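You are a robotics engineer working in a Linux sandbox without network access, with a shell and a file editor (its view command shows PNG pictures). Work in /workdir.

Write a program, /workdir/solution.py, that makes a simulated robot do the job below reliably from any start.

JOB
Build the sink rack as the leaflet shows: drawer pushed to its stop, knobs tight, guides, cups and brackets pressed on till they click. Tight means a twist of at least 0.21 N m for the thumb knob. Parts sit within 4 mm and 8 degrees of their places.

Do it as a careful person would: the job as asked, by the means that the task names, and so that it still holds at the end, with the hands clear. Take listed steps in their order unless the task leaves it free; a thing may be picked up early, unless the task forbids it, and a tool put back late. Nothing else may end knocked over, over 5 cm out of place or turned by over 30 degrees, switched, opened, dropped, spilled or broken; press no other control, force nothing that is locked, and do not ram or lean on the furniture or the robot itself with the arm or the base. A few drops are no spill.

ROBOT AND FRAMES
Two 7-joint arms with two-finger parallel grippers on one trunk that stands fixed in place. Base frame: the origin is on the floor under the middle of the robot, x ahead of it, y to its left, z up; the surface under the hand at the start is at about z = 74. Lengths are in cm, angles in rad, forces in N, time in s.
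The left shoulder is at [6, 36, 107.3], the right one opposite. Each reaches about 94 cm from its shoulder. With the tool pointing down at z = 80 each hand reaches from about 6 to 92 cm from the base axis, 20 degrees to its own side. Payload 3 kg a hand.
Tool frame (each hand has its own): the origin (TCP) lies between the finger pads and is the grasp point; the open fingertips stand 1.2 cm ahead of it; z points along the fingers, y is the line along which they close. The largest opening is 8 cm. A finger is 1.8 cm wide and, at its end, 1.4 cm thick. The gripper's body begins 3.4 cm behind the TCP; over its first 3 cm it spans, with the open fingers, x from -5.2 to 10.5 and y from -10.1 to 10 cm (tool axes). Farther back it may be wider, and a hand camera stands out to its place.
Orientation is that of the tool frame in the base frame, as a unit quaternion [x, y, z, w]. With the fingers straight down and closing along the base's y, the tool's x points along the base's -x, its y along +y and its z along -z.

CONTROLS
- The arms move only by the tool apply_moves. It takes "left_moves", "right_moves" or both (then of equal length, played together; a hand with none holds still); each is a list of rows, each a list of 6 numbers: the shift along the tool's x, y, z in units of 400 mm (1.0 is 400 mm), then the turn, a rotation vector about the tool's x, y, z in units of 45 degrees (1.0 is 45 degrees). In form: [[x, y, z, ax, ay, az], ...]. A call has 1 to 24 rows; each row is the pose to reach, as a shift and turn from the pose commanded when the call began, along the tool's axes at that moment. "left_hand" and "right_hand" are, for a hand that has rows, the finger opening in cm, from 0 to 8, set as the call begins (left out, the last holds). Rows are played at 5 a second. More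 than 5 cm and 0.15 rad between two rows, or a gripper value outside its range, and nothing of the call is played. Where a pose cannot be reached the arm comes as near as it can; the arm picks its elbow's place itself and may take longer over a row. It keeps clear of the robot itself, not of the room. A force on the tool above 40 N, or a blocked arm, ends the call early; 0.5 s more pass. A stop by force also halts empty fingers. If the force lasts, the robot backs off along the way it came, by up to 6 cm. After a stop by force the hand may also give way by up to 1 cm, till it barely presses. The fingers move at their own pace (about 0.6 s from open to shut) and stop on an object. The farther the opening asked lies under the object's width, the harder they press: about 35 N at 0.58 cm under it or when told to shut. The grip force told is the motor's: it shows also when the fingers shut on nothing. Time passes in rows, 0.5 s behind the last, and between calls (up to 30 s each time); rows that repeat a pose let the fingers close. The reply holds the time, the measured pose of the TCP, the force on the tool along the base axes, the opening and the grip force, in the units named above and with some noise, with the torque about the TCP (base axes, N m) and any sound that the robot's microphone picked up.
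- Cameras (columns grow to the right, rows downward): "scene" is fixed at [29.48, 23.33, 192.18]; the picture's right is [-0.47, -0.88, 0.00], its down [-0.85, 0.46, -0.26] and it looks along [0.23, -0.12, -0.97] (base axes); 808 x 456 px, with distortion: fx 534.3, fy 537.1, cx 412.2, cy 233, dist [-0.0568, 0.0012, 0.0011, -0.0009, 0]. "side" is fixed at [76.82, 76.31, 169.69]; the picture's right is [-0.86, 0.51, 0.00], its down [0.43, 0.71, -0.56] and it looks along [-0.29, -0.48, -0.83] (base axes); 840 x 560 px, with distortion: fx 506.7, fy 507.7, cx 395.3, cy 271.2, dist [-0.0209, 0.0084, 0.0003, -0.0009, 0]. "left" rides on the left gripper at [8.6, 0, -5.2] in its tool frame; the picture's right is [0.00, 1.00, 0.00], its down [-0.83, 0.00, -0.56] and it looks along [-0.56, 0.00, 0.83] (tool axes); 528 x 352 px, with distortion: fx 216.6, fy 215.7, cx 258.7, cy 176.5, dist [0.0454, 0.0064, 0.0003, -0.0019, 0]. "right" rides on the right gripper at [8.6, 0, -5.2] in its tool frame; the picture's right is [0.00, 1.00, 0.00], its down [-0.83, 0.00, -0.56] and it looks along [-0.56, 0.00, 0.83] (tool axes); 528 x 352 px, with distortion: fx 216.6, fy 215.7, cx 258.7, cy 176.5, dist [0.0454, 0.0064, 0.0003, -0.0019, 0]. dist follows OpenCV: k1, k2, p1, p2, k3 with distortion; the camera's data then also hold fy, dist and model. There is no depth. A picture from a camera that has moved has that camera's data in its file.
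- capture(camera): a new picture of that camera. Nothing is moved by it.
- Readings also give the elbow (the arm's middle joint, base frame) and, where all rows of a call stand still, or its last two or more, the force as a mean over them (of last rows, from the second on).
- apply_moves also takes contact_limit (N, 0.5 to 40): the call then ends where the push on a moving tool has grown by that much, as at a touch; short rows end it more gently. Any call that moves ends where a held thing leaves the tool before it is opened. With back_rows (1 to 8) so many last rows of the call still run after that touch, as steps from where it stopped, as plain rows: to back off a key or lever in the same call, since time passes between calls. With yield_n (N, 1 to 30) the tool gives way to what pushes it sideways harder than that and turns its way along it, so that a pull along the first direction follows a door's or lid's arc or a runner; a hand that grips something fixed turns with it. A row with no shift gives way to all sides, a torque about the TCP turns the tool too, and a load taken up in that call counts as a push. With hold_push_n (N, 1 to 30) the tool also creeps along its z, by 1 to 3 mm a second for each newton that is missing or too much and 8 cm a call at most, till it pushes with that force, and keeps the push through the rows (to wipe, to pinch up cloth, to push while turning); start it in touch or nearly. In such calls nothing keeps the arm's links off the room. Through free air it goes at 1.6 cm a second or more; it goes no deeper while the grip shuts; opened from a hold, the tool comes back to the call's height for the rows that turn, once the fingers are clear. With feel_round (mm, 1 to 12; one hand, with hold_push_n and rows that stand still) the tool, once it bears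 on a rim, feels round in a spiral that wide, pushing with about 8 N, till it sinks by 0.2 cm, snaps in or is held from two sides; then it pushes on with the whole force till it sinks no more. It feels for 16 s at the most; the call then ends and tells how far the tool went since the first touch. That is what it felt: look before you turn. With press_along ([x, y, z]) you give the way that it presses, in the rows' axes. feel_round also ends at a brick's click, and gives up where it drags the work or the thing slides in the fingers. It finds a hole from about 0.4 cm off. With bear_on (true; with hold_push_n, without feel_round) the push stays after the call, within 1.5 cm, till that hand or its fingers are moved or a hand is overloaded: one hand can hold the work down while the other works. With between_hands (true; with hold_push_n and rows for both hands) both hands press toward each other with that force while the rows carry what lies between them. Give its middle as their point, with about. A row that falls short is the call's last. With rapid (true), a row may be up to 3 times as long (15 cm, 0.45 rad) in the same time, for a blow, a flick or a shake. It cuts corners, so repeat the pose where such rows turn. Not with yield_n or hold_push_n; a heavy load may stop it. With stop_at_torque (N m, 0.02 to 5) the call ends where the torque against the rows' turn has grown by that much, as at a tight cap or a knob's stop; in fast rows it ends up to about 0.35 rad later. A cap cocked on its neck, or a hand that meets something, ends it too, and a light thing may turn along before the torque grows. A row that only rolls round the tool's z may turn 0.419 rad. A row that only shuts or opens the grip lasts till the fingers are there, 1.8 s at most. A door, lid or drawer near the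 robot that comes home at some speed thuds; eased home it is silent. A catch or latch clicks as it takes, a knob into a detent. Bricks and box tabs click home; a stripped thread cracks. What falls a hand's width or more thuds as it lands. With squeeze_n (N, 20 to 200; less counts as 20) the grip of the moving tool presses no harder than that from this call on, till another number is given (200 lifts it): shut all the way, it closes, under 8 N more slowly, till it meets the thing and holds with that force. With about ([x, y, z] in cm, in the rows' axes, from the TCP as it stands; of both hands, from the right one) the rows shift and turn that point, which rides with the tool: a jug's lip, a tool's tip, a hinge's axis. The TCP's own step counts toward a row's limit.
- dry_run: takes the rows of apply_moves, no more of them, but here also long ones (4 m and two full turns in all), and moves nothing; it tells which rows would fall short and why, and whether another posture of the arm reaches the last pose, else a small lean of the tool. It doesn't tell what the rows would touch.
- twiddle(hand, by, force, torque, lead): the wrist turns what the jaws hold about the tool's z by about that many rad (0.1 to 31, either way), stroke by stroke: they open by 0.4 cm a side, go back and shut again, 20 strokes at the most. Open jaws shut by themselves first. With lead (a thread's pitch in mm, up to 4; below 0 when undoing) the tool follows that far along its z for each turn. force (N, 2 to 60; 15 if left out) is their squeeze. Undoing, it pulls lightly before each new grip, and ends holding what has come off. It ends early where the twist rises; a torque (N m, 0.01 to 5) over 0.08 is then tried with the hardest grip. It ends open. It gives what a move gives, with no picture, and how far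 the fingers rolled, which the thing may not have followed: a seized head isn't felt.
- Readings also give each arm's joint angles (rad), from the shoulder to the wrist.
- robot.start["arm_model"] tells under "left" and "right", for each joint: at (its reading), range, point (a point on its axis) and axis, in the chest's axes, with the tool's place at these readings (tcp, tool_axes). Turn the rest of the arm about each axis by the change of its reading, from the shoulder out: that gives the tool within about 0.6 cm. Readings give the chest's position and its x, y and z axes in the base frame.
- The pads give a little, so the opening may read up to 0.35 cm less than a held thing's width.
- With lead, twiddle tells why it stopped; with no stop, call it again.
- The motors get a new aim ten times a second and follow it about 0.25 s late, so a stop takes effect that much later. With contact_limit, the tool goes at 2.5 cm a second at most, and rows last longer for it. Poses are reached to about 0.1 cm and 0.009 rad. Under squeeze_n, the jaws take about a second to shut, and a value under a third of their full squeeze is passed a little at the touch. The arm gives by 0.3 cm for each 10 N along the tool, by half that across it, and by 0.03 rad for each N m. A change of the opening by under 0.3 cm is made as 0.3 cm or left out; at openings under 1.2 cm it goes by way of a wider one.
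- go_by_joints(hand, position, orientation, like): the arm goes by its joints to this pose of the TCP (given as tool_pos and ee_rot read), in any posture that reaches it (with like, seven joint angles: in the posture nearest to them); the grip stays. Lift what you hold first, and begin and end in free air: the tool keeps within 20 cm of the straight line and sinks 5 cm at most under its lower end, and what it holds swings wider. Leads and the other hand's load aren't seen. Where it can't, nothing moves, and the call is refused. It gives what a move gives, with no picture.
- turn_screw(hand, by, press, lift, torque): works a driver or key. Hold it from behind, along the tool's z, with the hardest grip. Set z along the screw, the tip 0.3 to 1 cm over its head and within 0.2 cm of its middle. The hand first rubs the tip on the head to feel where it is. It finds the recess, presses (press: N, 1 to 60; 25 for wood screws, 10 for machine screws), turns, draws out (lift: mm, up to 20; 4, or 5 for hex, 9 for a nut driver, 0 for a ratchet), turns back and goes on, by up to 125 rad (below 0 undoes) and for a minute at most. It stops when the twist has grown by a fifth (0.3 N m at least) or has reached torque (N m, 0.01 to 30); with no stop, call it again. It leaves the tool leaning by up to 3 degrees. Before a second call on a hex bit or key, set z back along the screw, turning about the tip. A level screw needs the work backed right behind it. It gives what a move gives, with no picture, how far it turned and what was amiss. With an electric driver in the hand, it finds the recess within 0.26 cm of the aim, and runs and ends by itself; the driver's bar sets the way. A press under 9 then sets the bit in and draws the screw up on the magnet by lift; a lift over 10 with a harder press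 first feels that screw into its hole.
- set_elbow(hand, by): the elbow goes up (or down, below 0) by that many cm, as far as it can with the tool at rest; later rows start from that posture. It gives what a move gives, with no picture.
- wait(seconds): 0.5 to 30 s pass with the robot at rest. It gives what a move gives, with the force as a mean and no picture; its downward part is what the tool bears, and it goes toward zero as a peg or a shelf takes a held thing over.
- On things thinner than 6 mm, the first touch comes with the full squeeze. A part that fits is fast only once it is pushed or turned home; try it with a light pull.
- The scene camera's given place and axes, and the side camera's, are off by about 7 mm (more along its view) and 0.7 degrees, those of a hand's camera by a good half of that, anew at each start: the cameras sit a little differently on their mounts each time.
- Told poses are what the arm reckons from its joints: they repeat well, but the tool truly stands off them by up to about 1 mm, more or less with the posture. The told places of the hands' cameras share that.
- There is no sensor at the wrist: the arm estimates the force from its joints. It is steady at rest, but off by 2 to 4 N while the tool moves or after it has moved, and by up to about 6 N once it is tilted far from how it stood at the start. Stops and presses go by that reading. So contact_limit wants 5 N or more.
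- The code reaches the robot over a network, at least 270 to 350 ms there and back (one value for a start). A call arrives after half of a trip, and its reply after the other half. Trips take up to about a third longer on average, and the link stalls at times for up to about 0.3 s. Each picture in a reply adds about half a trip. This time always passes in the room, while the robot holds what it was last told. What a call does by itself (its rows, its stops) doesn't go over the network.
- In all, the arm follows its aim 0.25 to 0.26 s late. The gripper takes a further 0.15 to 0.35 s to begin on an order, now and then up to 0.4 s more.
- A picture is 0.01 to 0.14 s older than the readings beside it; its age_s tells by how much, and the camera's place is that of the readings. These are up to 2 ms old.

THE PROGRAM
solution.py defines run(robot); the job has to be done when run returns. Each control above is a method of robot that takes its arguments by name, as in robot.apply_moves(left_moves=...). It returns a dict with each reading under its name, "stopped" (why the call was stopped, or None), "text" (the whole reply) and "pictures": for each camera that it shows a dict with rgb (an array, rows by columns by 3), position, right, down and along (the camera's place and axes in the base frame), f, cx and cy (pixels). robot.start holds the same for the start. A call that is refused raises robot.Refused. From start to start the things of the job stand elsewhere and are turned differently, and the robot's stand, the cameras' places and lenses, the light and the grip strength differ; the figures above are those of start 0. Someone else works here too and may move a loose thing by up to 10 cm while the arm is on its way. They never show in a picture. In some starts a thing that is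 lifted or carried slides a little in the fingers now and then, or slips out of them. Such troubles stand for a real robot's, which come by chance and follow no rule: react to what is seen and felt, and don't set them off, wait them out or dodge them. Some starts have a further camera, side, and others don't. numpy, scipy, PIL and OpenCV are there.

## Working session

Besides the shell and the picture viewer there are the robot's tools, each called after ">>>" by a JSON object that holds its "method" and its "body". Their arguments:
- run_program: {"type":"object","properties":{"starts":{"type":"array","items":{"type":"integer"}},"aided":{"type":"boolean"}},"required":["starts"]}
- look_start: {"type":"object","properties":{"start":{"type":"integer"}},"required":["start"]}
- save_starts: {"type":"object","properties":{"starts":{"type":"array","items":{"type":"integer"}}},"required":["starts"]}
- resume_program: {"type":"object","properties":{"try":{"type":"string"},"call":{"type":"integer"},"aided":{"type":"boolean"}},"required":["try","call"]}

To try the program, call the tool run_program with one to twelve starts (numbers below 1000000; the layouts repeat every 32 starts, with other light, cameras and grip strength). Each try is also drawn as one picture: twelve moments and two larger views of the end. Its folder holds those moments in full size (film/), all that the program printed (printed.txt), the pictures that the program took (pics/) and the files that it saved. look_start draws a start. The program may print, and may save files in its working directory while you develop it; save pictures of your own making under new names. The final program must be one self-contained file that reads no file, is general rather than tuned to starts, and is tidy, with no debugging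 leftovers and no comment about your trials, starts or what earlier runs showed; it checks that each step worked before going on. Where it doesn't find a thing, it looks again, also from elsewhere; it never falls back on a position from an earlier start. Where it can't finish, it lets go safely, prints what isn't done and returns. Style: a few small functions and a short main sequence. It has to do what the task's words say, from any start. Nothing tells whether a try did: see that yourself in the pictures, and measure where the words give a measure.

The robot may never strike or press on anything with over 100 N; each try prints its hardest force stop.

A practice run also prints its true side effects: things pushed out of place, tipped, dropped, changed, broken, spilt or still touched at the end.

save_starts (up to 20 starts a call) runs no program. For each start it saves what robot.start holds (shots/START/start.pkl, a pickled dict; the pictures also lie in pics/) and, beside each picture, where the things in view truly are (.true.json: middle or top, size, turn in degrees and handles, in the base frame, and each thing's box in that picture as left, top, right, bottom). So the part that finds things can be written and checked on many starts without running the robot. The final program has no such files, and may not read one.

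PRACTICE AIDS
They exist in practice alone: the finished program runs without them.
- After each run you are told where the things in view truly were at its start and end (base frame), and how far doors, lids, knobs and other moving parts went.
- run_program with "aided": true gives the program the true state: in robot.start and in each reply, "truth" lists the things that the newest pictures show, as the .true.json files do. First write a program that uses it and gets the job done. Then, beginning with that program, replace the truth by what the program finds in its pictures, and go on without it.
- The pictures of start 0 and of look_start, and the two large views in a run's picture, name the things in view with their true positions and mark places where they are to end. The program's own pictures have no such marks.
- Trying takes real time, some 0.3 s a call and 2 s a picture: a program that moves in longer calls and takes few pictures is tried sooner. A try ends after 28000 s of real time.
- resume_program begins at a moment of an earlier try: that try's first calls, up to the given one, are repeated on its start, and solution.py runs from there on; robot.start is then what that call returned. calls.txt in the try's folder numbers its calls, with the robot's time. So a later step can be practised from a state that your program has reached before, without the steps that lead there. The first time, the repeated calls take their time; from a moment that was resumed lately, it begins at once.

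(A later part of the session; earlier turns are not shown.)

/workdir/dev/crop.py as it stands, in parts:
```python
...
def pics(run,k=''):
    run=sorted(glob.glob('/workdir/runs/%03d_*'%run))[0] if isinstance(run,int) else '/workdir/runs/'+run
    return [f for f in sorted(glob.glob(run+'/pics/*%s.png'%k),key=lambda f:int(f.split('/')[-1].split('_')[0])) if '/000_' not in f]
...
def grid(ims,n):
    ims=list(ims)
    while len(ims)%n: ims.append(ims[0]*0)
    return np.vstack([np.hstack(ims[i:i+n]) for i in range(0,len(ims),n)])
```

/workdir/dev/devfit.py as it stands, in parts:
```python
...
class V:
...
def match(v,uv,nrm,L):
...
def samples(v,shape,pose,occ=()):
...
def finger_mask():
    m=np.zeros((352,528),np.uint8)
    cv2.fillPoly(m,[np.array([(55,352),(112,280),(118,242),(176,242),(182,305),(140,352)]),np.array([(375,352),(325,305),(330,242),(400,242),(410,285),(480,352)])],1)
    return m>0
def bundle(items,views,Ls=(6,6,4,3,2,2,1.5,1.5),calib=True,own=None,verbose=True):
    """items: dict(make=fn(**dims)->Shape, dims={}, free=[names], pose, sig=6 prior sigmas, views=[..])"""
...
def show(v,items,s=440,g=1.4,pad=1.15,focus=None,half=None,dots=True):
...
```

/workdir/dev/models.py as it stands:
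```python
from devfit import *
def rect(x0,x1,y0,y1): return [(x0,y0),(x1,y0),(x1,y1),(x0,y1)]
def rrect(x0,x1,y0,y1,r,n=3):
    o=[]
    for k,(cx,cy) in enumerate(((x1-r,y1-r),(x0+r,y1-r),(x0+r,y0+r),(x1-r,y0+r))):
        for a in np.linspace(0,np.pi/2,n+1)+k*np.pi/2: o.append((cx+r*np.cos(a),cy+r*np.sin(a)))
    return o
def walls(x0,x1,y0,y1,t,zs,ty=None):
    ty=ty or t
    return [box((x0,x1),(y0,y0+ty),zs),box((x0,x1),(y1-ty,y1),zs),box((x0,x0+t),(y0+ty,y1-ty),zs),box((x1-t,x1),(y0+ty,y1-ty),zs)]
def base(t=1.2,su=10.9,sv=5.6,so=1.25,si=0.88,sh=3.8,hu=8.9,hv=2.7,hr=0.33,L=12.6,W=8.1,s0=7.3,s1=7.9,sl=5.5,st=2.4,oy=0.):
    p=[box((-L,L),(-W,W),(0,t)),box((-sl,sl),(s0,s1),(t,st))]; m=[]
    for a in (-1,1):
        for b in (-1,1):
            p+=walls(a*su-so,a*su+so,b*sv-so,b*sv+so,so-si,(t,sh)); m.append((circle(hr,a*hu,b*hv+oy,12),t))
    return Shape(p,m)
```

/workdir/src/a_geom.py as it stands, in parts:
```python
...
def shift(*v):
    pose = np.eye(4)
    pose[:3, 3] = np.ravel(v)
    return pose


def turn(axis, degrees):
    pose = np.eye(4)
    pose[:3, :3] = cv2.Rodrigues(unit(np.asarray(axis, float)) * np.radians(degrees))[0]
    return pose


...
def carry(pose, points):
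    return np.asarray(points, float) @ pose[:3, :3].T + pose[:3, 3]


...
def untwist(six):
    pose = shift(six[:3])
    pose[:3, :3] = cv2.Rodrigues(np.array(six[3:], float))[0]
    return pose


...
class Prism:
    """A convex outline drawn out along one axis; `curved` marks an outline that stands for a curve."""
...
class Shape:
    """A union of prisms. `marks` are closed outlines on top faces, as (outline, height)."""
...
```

View /workdir/v/a.png

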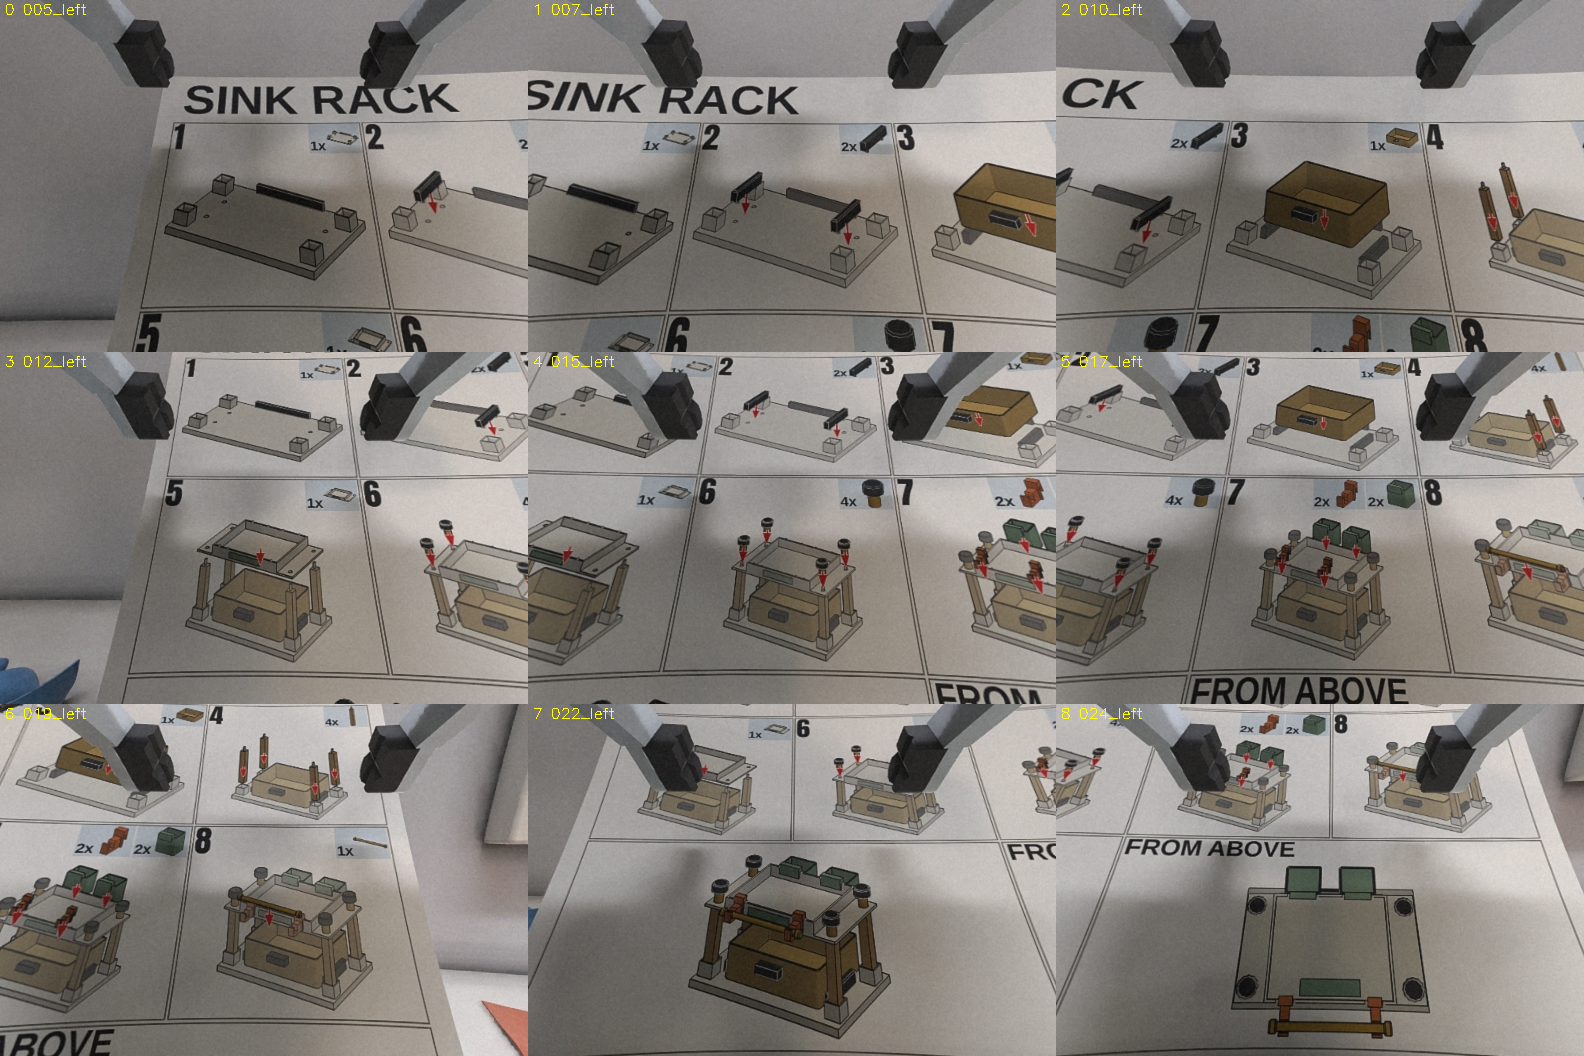

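```bash
cd /workdir/dev; cat > f2.py <<'E'
from models import *
np.set_printoptions(precision=3,suppress=True,linewidth=200)
F=pics(6); fix=untwist(np.r_[0.205,-0.306,0.146,np.radians([0.02,0.17,0.33])])
def Vs(idx):
    o=[V(F[i]) for i in idx]
    for v in o: v.fix=fix.copy(); v.mask=finger_mask()
    return o
dummy=dict(shape=Shape([box((-1,1),(-1,1),(-1,1))]),pose=np.eye(4))
ims=[show(v,[dummy],390,focus=np.array([63.2,-34.2,74.5]),half=4.8,dots=False,g=1.8) for v in Vs(range(0,4))]
ims+=[show(v,[dummy],390,focus=np.array([73.3,-28.9,74.9]),half=3.3,dots=False) for v in Vs(range(5,9))]
ims+=[show(v,[dummy],390,focus=np.array([49.1,-3.5,75.2]),half=3.3,dots=False) for v in Vs(range(9,13))]
cv2.imwrite('../v/a.png',grid(ims,4))
E
python f2.py
```

```text
(no output)
```

View /workdir/v/a.png

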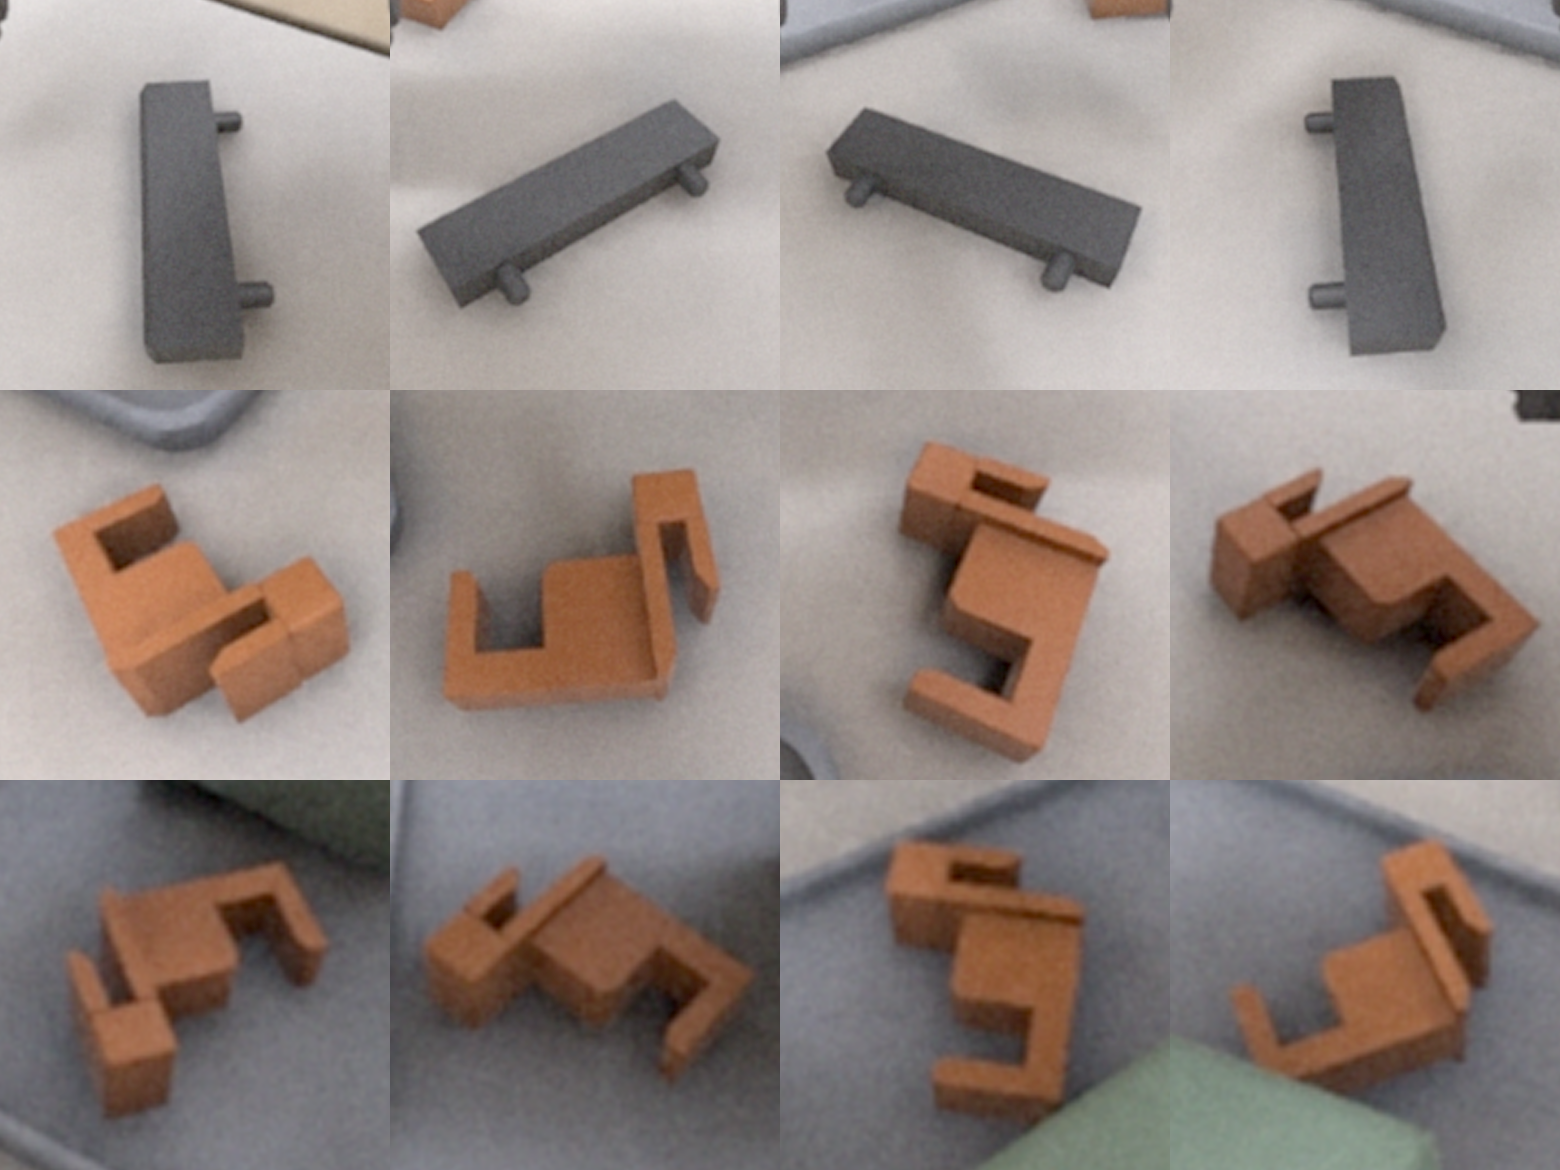

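```bash
cd /workdir/dev; cat >> models.py <<'E'
def guide(t=0.5,L=3.8,h=2.0,pv=2.6,pr=0.27,pl=0.8):
    return Shape([box((-t,t),(-L,L),(0,h))]+[rod(pr,-pl,0,0,b*pv) for b in (-1,1)],pitch=0.15)
def bracket(w=0.9,a=0.5,g=0.2,c=0.8,l=1.4,H=2.6,aw=0.7,n0=2.1,n1=3.3,e=3.8,top=0.6,fl=2.0,tip=0.6,ch=0.25,Hb=2.6):
    # outlines are (y,z), drawn along x
    return Shape([box((-w,w),(-a,a),(0,c)),
        Prism([(g,0),(a,0),(a,-l),(a-0.05,-l),(g,-l+ch)],-w,w,0),
        Prism([(-g,0),(-a,0),(-a,-H),(-a+0.05,-H),(-g,-H+ch)],-w,w,0),
        Prism([(-a,-Hb),(-a,-top),(-n0+0.15,-top),(-n0,-top-0.15),(-n0,-Hb)],-aw,aw,0),
        box((-aw,aw),(-n1,-n0),(-Hb,-fl)),
        Prism([(-e,-Hb),(-e,-tip),(-n1-0.15,-tip),(-n1,-tip-0.15),(-n1,-Hb)],-aw,aw,0)],pitch=0.12)
def coarse(it,views,rests,c,yaws=range(0,360,10),L=6,rng=0.6):
    """try rests x yaws at c; returns best pose by edge strength"""
    sh=it['make'](**it.get('dims',{})); best=[]
    for R in rests:
        for y in yaws:
            P=turn(Z,y)@R; q=carry(P,sh.corners); m=carry(P,sh.middle); P[:3,3]+=[c[0]-m[0],c[1]-m[1],c[2]-q[:,2].min()]
            s=0
            for v in views:
                i,_,uv,nr=samples(v,sh,P); r,st=match(v,uv,nr,L); s+=np.mean(np.minimum(st,20)*np.exp(-(r/L*2)**2))
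            best.append((s,P))
    best.sort(key=lambda t:-t[0]); print([round(b[0],1) for b in best[:6]]); return best[0][1]
E
cat > f3.py <<'E'
from models import *
import inspect
np.set_printoptions(precision=3,suppress=True,linewidth=200)
F=pics(6); fix=untwist(np.r_[0.205,-0.306,0.146,np.radians([0.02,0.17,0.33])])
def Vs(idx):
    o=[V(F[i]) for i in idx]
    for v in o: v.fix=fix.copy(); v.mask=finger_mask()
    return o
def dflt(f): return {k:p.default for k,p in inspect.signature(f).parameters.items()}
if __name__=='__main__':
  vg=Vs(range(0,4)); g=dict(make=guide,dims=dflt(guide),views=vg)
  g['pose']=coarse(g,vg,[turn(Y,90)],[63.2,-34.2,74])
  v1=Vs(range(5,9)); b1=dict(make=bracket,dims=dflt(bracket),views=v1); b1['pose']=coarse(b1,v1,[turn(Y,90),turn(Y,-90)],[73.3,-28.9,74])
  v2=Vs(range(9,13)); b2=dict(make=bracket,dims=dflt(bracket),views=v2); b2['pose']=coarse(b2,v2,[turn(Y,90),turn(Y,-90)],[49.1,-3.5,74.4])
  its=[g,b1,b2]
  bundle(its,vg+v1+v2,Ls=(8,8,6,6,4,4,3),calib=False,own=0.03)
  g['free']=['t','h','pv','pr','pl']; b1['free']=b2['free']=[k for k in b1['dims'] if k!='ch']
  bundle(its,vg+v1+v2,Ls=(4,3,3,2,2,2,1.5,1.5),calib=False,own=0.03)
  cv2.imwrite('../v/a.png',grid([show(v,[it],390) for it in its for v in it['views']],4))
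E
python f3.py
```

```text
[np.float64(36.2), np.float64(30.3), np.float64(23.8), np.float64(23.7), np.float64(23.2), np.float64(22.6)]
[np.float64(37.8), np.float64(32.7), np.float64(29.9), np.float64(29.7), np.float64(29.3), np.float64(28.2)]
[np.float64(41.2), np.float64(36.7), np.float64(36.6), np.float64(33.3), np.float64(33.1), np.float64(32.5)]
rms 0.485
right [ 0.205 -0.306  0.146] [0.02 0.17 0.33]
guide [ 62.6 -34.5  74.3] [-155.62   89.1   170.58] {'t': 0.5, 'L': 3.8, 'h': 2.0, 'pv': 2.6, 'pr': 0.27, 'pl': 0.8}
bracket [ 75.13 -28.8   74.76] [152.36 -84.15  90.56] {'w': 0.9, 'a': 0.5, 'g': 0.2, 'c': 0.8, 'l': 1.4, 'H': 2.6, 'aw': 0.7, 'n0': 2.1, 'n1': 3.3, 'e': 3.8, 'top': 0.6, 'fl': 2.0, 'tip': 0.6, 'ch': 0.25, 'Hb': 2.6}
bracket [49.41 -1.71 75.16] [-128.87  -83.37   88.6 ] {'w': 0.9, 'a': 0.5, 'g': 0.2, 'c': 0.8, 'l': 1.4, 'H': 2.6, 'aw': 0.7, 'n0': 2.1, 'n1': 3.3, 'e': 3.8, 'top': 0.6, 'fl': 2.0, 'tip': 0.6, 'ch': 0.25, 'Hb': 2.6}
rms 0.225
right [ 0.205 -0.306  0.146] [0.02 0.17 0.33]
guide [ 62.6  -34.51  74.42] [-141.4    87.96 -175.16] {'t': 0.435, 'L': 3.8, 'h': 1.939, 'pv': 2.601, 'pr': 0.283, 'pl': 0.737}
bracket [ 75.01 -28.95  74.82] [152.63 -84.32  90.2 ] {'w': 0.885, 'a': 0.555, 'g': 0.227, 'c': 0.965, 'l': 1.201, 'H': 2.412, 'aw': 0.592, 'n0': 2.211, 'n1': 3.309, 'e': 3.755, 'top': 0.41, 'fl': 1.805, 'tip': 0.42, 'ch': 0.25, 'Hb': 2.4}
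bracket [49.54 -1.86 75.21] [-137.47  -84.4    97.11] {'w': 0.885, 'a': 0.555, 'g': 0.227, 'c': 0.965, 'l': 1.201, 'H': 2.412, 'aw': 0.592, 'n0': 2.211, 'n1': 3.309, 'e': 3.755, 'top': 0.41, 'fl': 1.805, 'tip': 0.42, 'ch': 0.25, 'Hb': 2.4}
```

View /workdir/v/a.png

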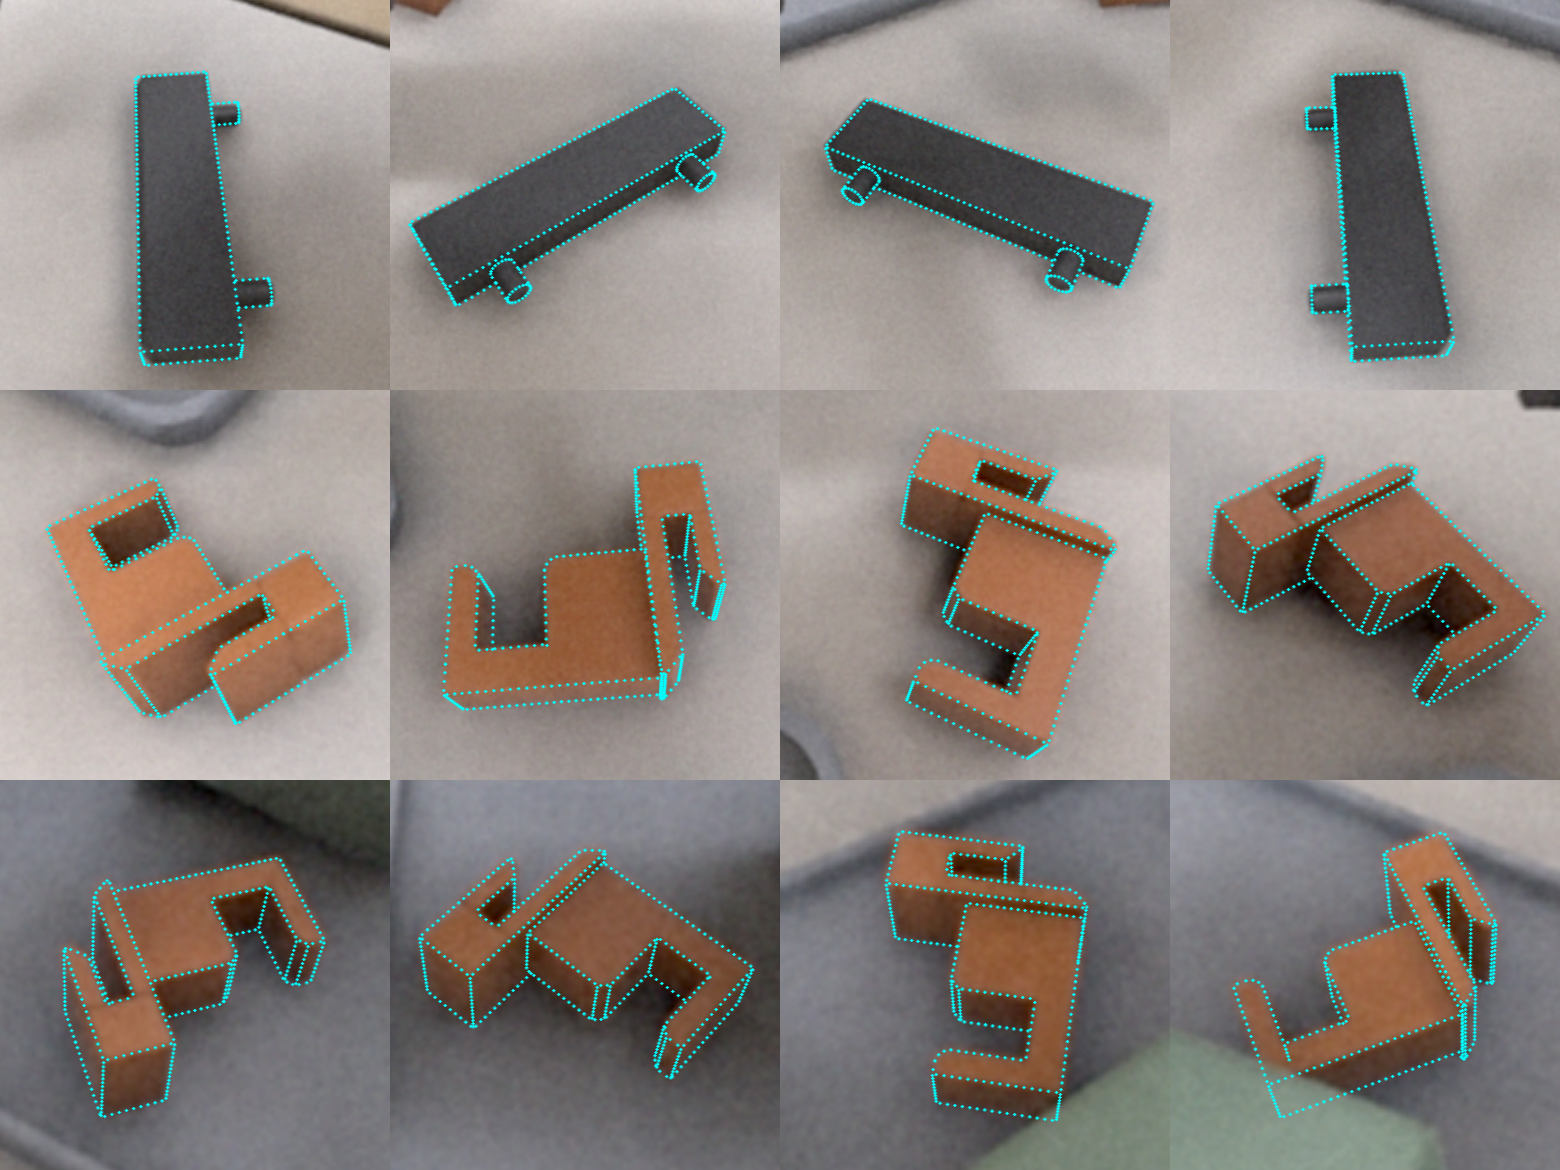

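```bash
cd /workdir/dev; cat > f4.py <<'E'
from f3 import *
F2=pics('010_start2'); fixL2=untwist(np.r_[-0.113,0.015,-0.078,np.radians([0.01,-0.12,0.19])])
dummy=dict(shape=Shape([box((-1,1),(-1,1),(-1,1))]),pose=np.eye(4))
ims=[show(v,[dummy],390,focus=np.array([73.3,8.1,76.4]),half=6,dots=False) for v in Vs(range(13,17))]
ims+=[show(v,[dummy],390,focus=np.array([49,-11,77]),half=6,dots=False) for v in Vs(range(17,21))]
ims+=[show(V(F2[i]),[dummy],390,focus=np.array([58.4,-13.6,78]),half=6.5,dots=False) for i in range(8)]
cv2.imwrite('../v/a.png',grid(ims,4))
E
python f4.py
```

```text
(no output)
```

View /workdir/v/a.png

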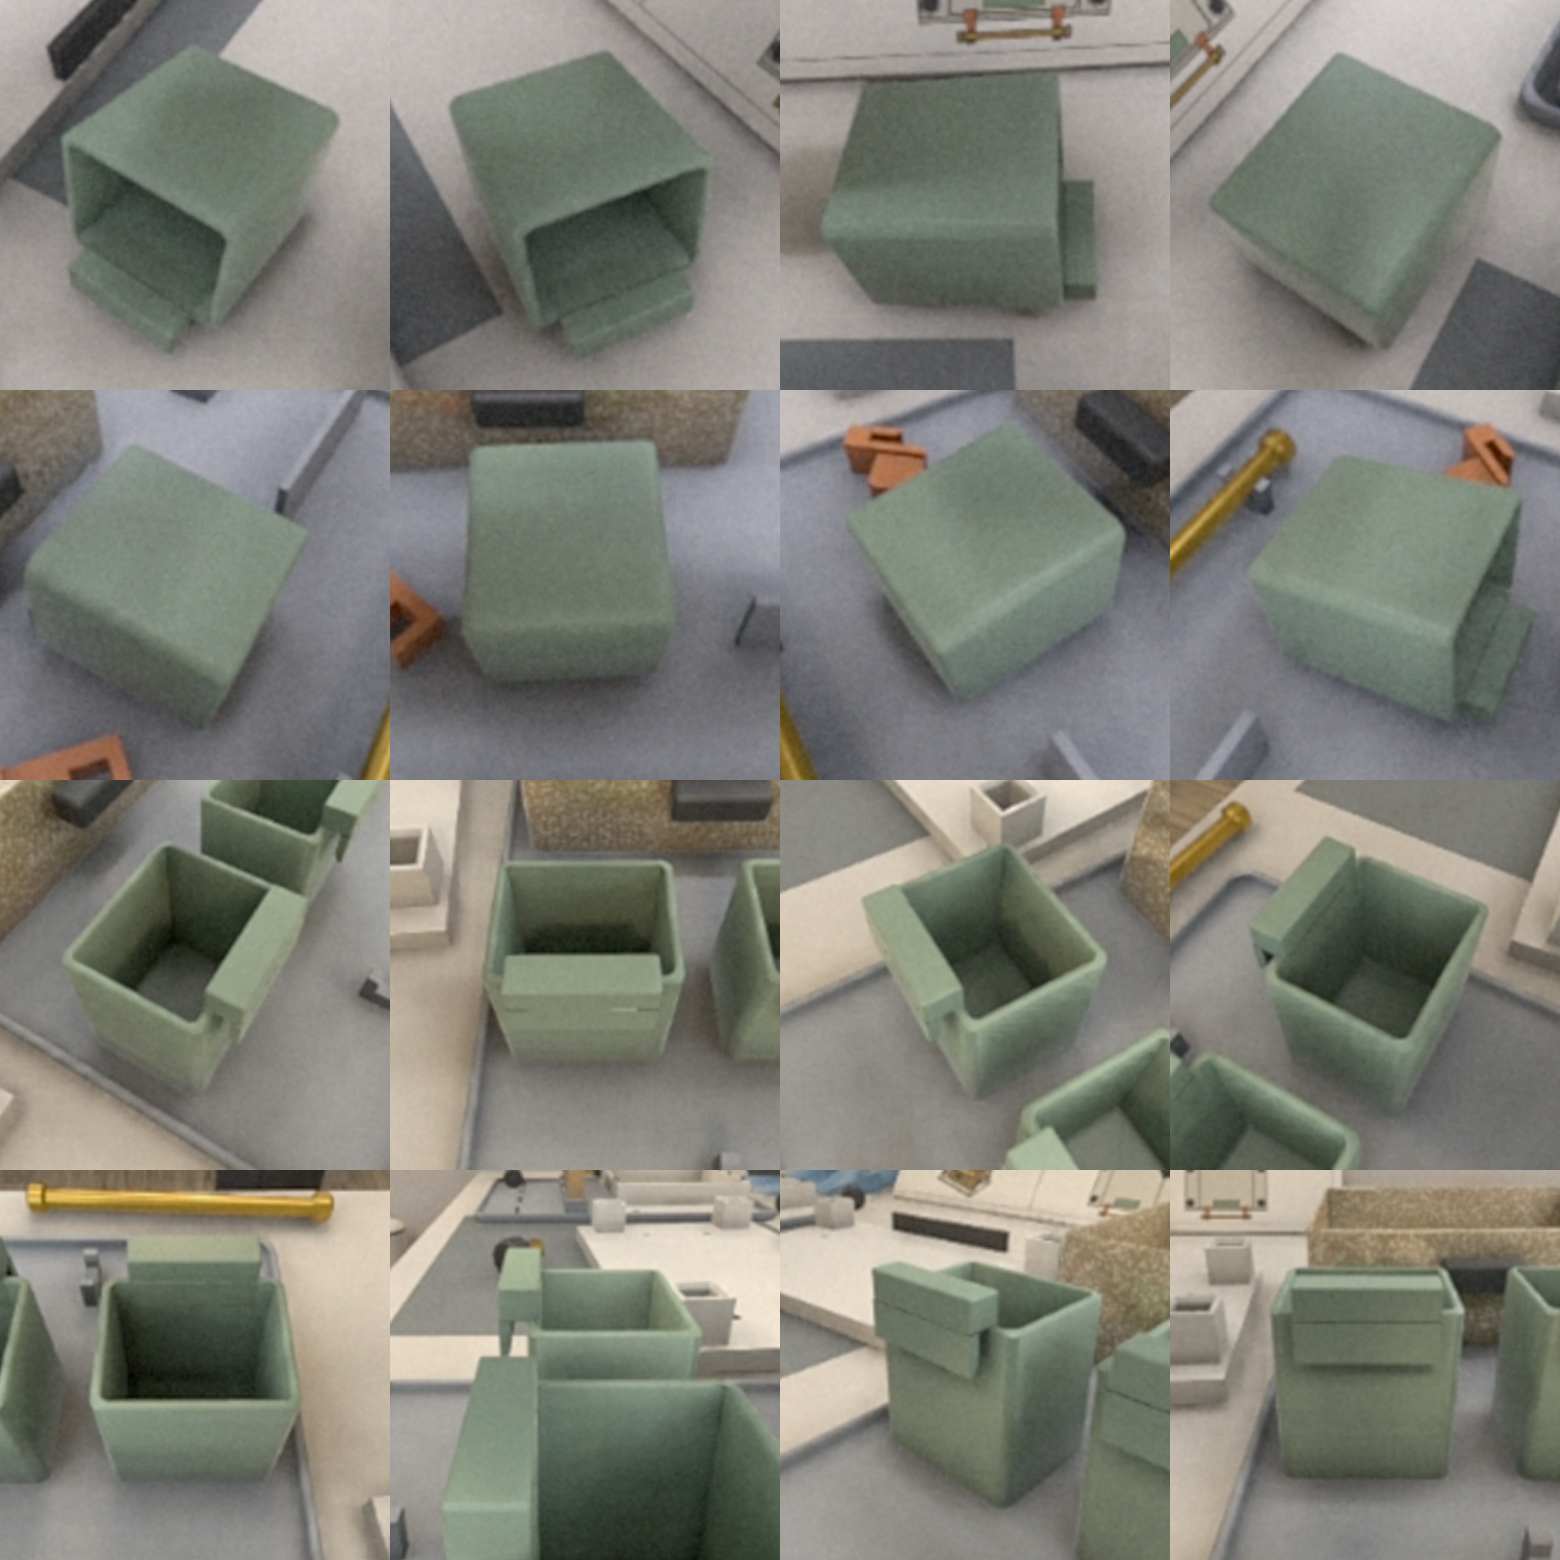

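```bash
cd /workdir/dev; cat >> models.py <<'E'
def cup(w=2.8,y0=0.22,y1=4.85,H=6.0,t=0.25,hw=2.0,a=0.55,a2=0.55,g=0.22,c=1.0,l=1.2,r=0.3):
    zs=(-H,0)
    return Shape([Prism([(-w,y0+r),(-w+r,y0),(-w+r,y1),(-w,y1-r)],*zs),Prism([(w,y0+r),(w-r,y0),(w-r,y1),(w,y1-r)],*zs),
        box((-w+r,w-r),(y0,y0+t),zs),box((-w+r,w-r),(y1-t,y1),zs),box((-w+r,w-r),(y0+t,y1-t),(-H,-H+0.3)),
        box((-hw,hw),(-a,a2),(0,c)),box((-hw,hw),(-a,-g),(-l,0))],pitch=0.2)
E
cat > f4.py <<'E'
from f3 import *
F2=pics('010_start2'); fixL2=untwist(np.r_[-0.113,0.015,-0.078,np.radians([0.01,-0.12,0.19])])
if __name__=='__main__':
  v2=[V(F2[i]) for i in range(8)]
  for v in v2: v.mask=finger_mask()
  print([v.arm for v in v2])
  c3=dict(make=cup,dims=dflt(cup),views=[v2[i] for i in (0,1,2,3,4,6,7)],pose=shift(58.4-2.15,-13.6,80.4)@turn(Z,-90),sig=[.1,.1,.02,.001,.001,.02])
  bundle([c3],v2,Ls=(8,8,6,6,4,4,3),own=0.03)
  c3['free']=['y0','y1','t','hw','a','a2','c','l','w']
  bundle([c3],v2,Ls=(4,3,3,2,2),own=0.03)
  v1=Vs(range(13,17)); c1=dict(make=cup,dims=c3['dims'],views=v1); c1['pose']=coarse(c1,v1,[turn(X,81)],[73.3,8.1,74])
  bundle([c1],v1,Ls=(8,8,6,6,4,4,3,2,2),calib=False,own=0.03)
  cv2.imwrite('../v/a.png',grid([show(v,[it],390,pad=1) for it in (c3,c1) for v in it['views']],4))
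E
python f4.py
```

```text
['right', 'right', 'right', 'right', 'right', 'right', 'right', 'right']
rms 0.431
right [-0.067 -0.176  0.065] [-0.4   0.14 -0.03]
cup [ 56.41 -13.66  80.41] [-89.83   0.14   0.07] {'w': 2.8, 'y0': 0.22, 'y1': 4.85, 'H': 6.0, 't': 0.25, 'hw': 2.0, 'a': 0.55, 'a2': 0.55, 'g': 0.22, 'c': 1.0, 'l': 1.2, 'r': 0.3}
rms 0.272
right [-0.101 -0.224 -0.417] [-0.5   0.26 -0.35]
cup [ 56.33 -13.67  80.41] [-89.43   0.06   0.07] {'w': 2.903, 'y0': 0.296, 'y1': 5.016, 'H': 6.0, 't': 0.264, 'hw': 2.048, 'a': 0.557, 'a2': 0.593, 'g': 0.22, 'c': 1.025, 'l': 1.219, 'r': 0.3}
[np.float64(29.8), np.float64(29.6), np.float64(26.6), np.float64(26.2), np.float64(25.8), np.float64(25.0)]
rms 0.362
right [ 0.205 -0.306  0.146] [0.02 0.17 0.33]
cup [72.99  5.19 74.27] [-5.51 -0.56 80.82] {'w': 2.903, 'y0': 0.296, 'y1': 5.016, 'H': 6.0, 't': 0.264, 'hw': 2.048, 'a': 0.557, 'a2': 0.593, 'g': 0.22, 'c': 1.025, 'l': 1.219, 'r': 0.3}
```

View /workdir/v/a.png

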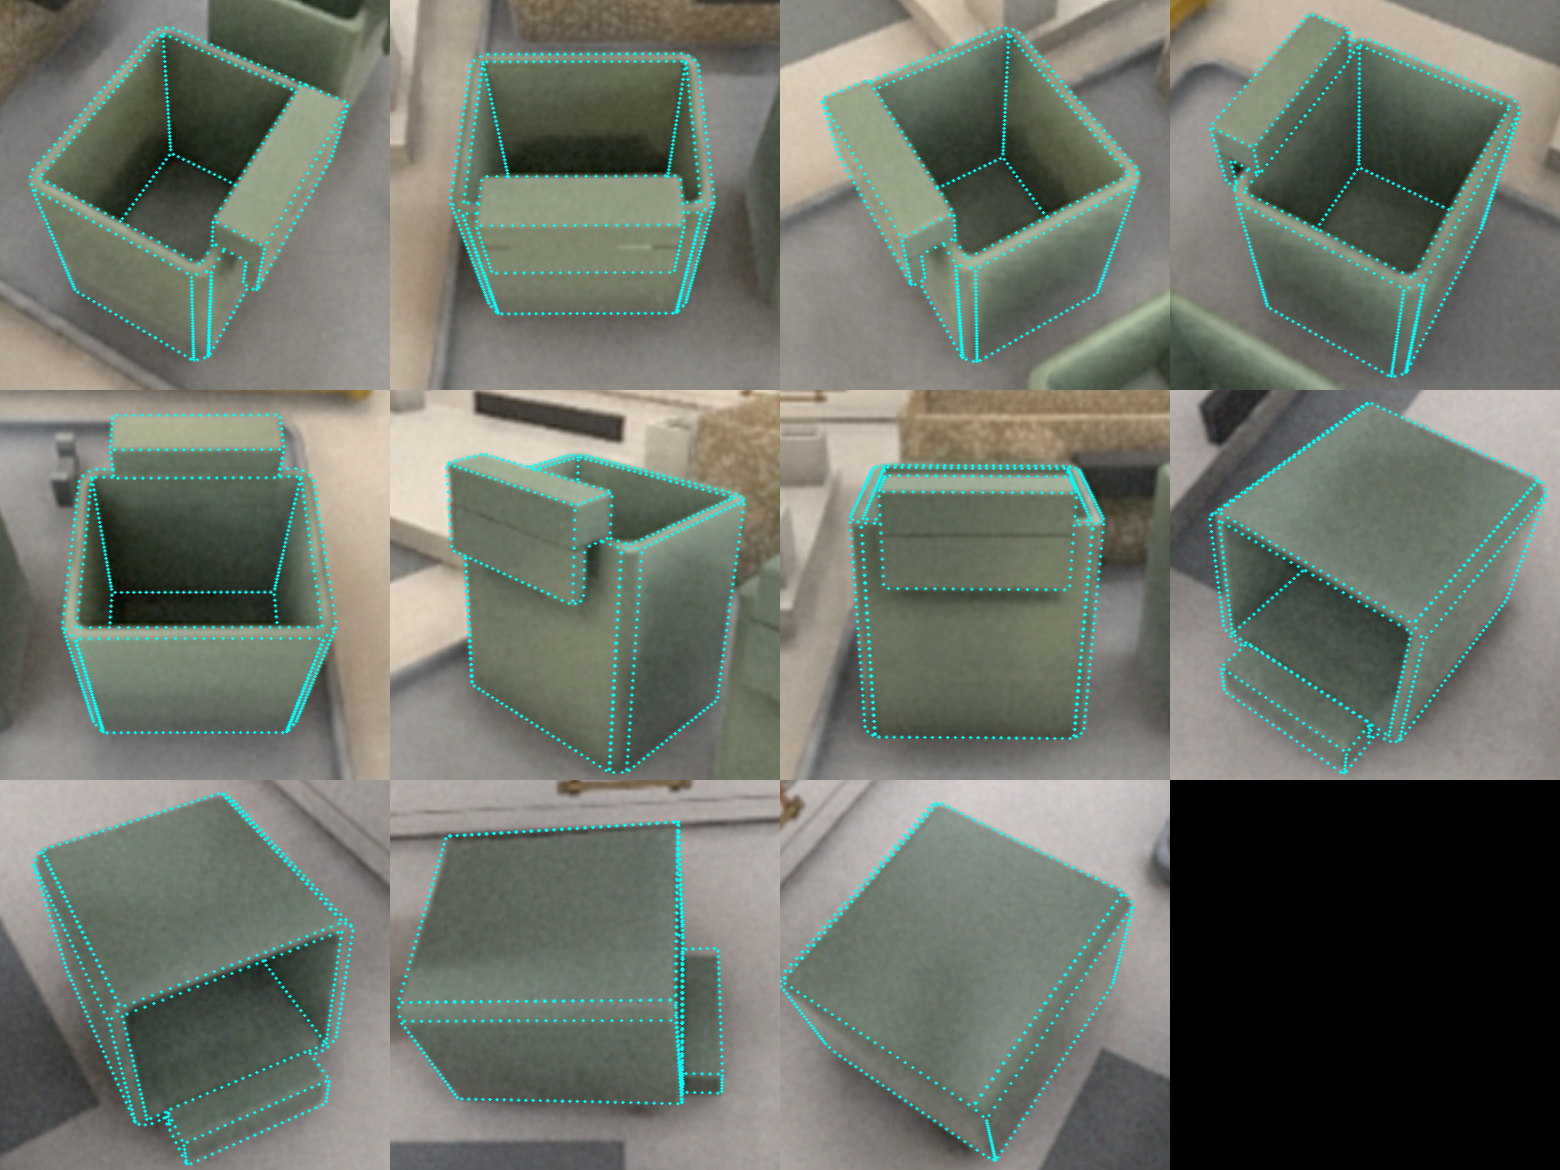

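```bash
cd /workdir/dev; cat > f5.py <<'E'
from f3 import *
F2=pics('010_start2'); fixL2=untwist(np.r_[-0.113,0.015,-0.078,np.radians([0.01,-0.12,0.19])])
def V2(idx):
    o=[V(F2[i]) for i in idx]
    for v in o: v.fix=fixL2.copy(); v.mask=finger_mask()
    return o
dummy=dict(shape=Shape([box((-1,1),(-1,1),(-1,1))]),pose=np.eye(4))
if __name__=='__main__':
  ims=[show(v,[dummy],780,focus=np.array([72.3,38,76]),half=14,dots=False,g=1.0) for v in V2([17,18,20,21])]
  cv2.imwrite('../v/a.png',grid(ims,2))
  ims=[show(v,[dummy],390,focus=np.array([55.2,8.5,75.4]),half=3.2,dots=False,g=1.6) for v in V2([8,9,10,11,12])]
  ims+=[show(v,[dummy],390,focus=np.array([60.3,41.2-6.4,83]),half=8,dots=False,g=1.2) for v in V2([22,23,24])]
  ims+=[show(v,[dummy],390,focus=np.array([42.2,-13,75.7]),half=9,dots=False,g=1.2) for v in Vs([22,23,24,25])]
  ims+=[show(v,[dummy],390,focus=np.array([62.7,-9,77.4]),half=13,dots=False,g=1.2) for v in Vs([26,27,28])]
  cv2.imwrite('../v/b.png',grid(ims,4))
E
python f5.py
```

```text
(no output)
```

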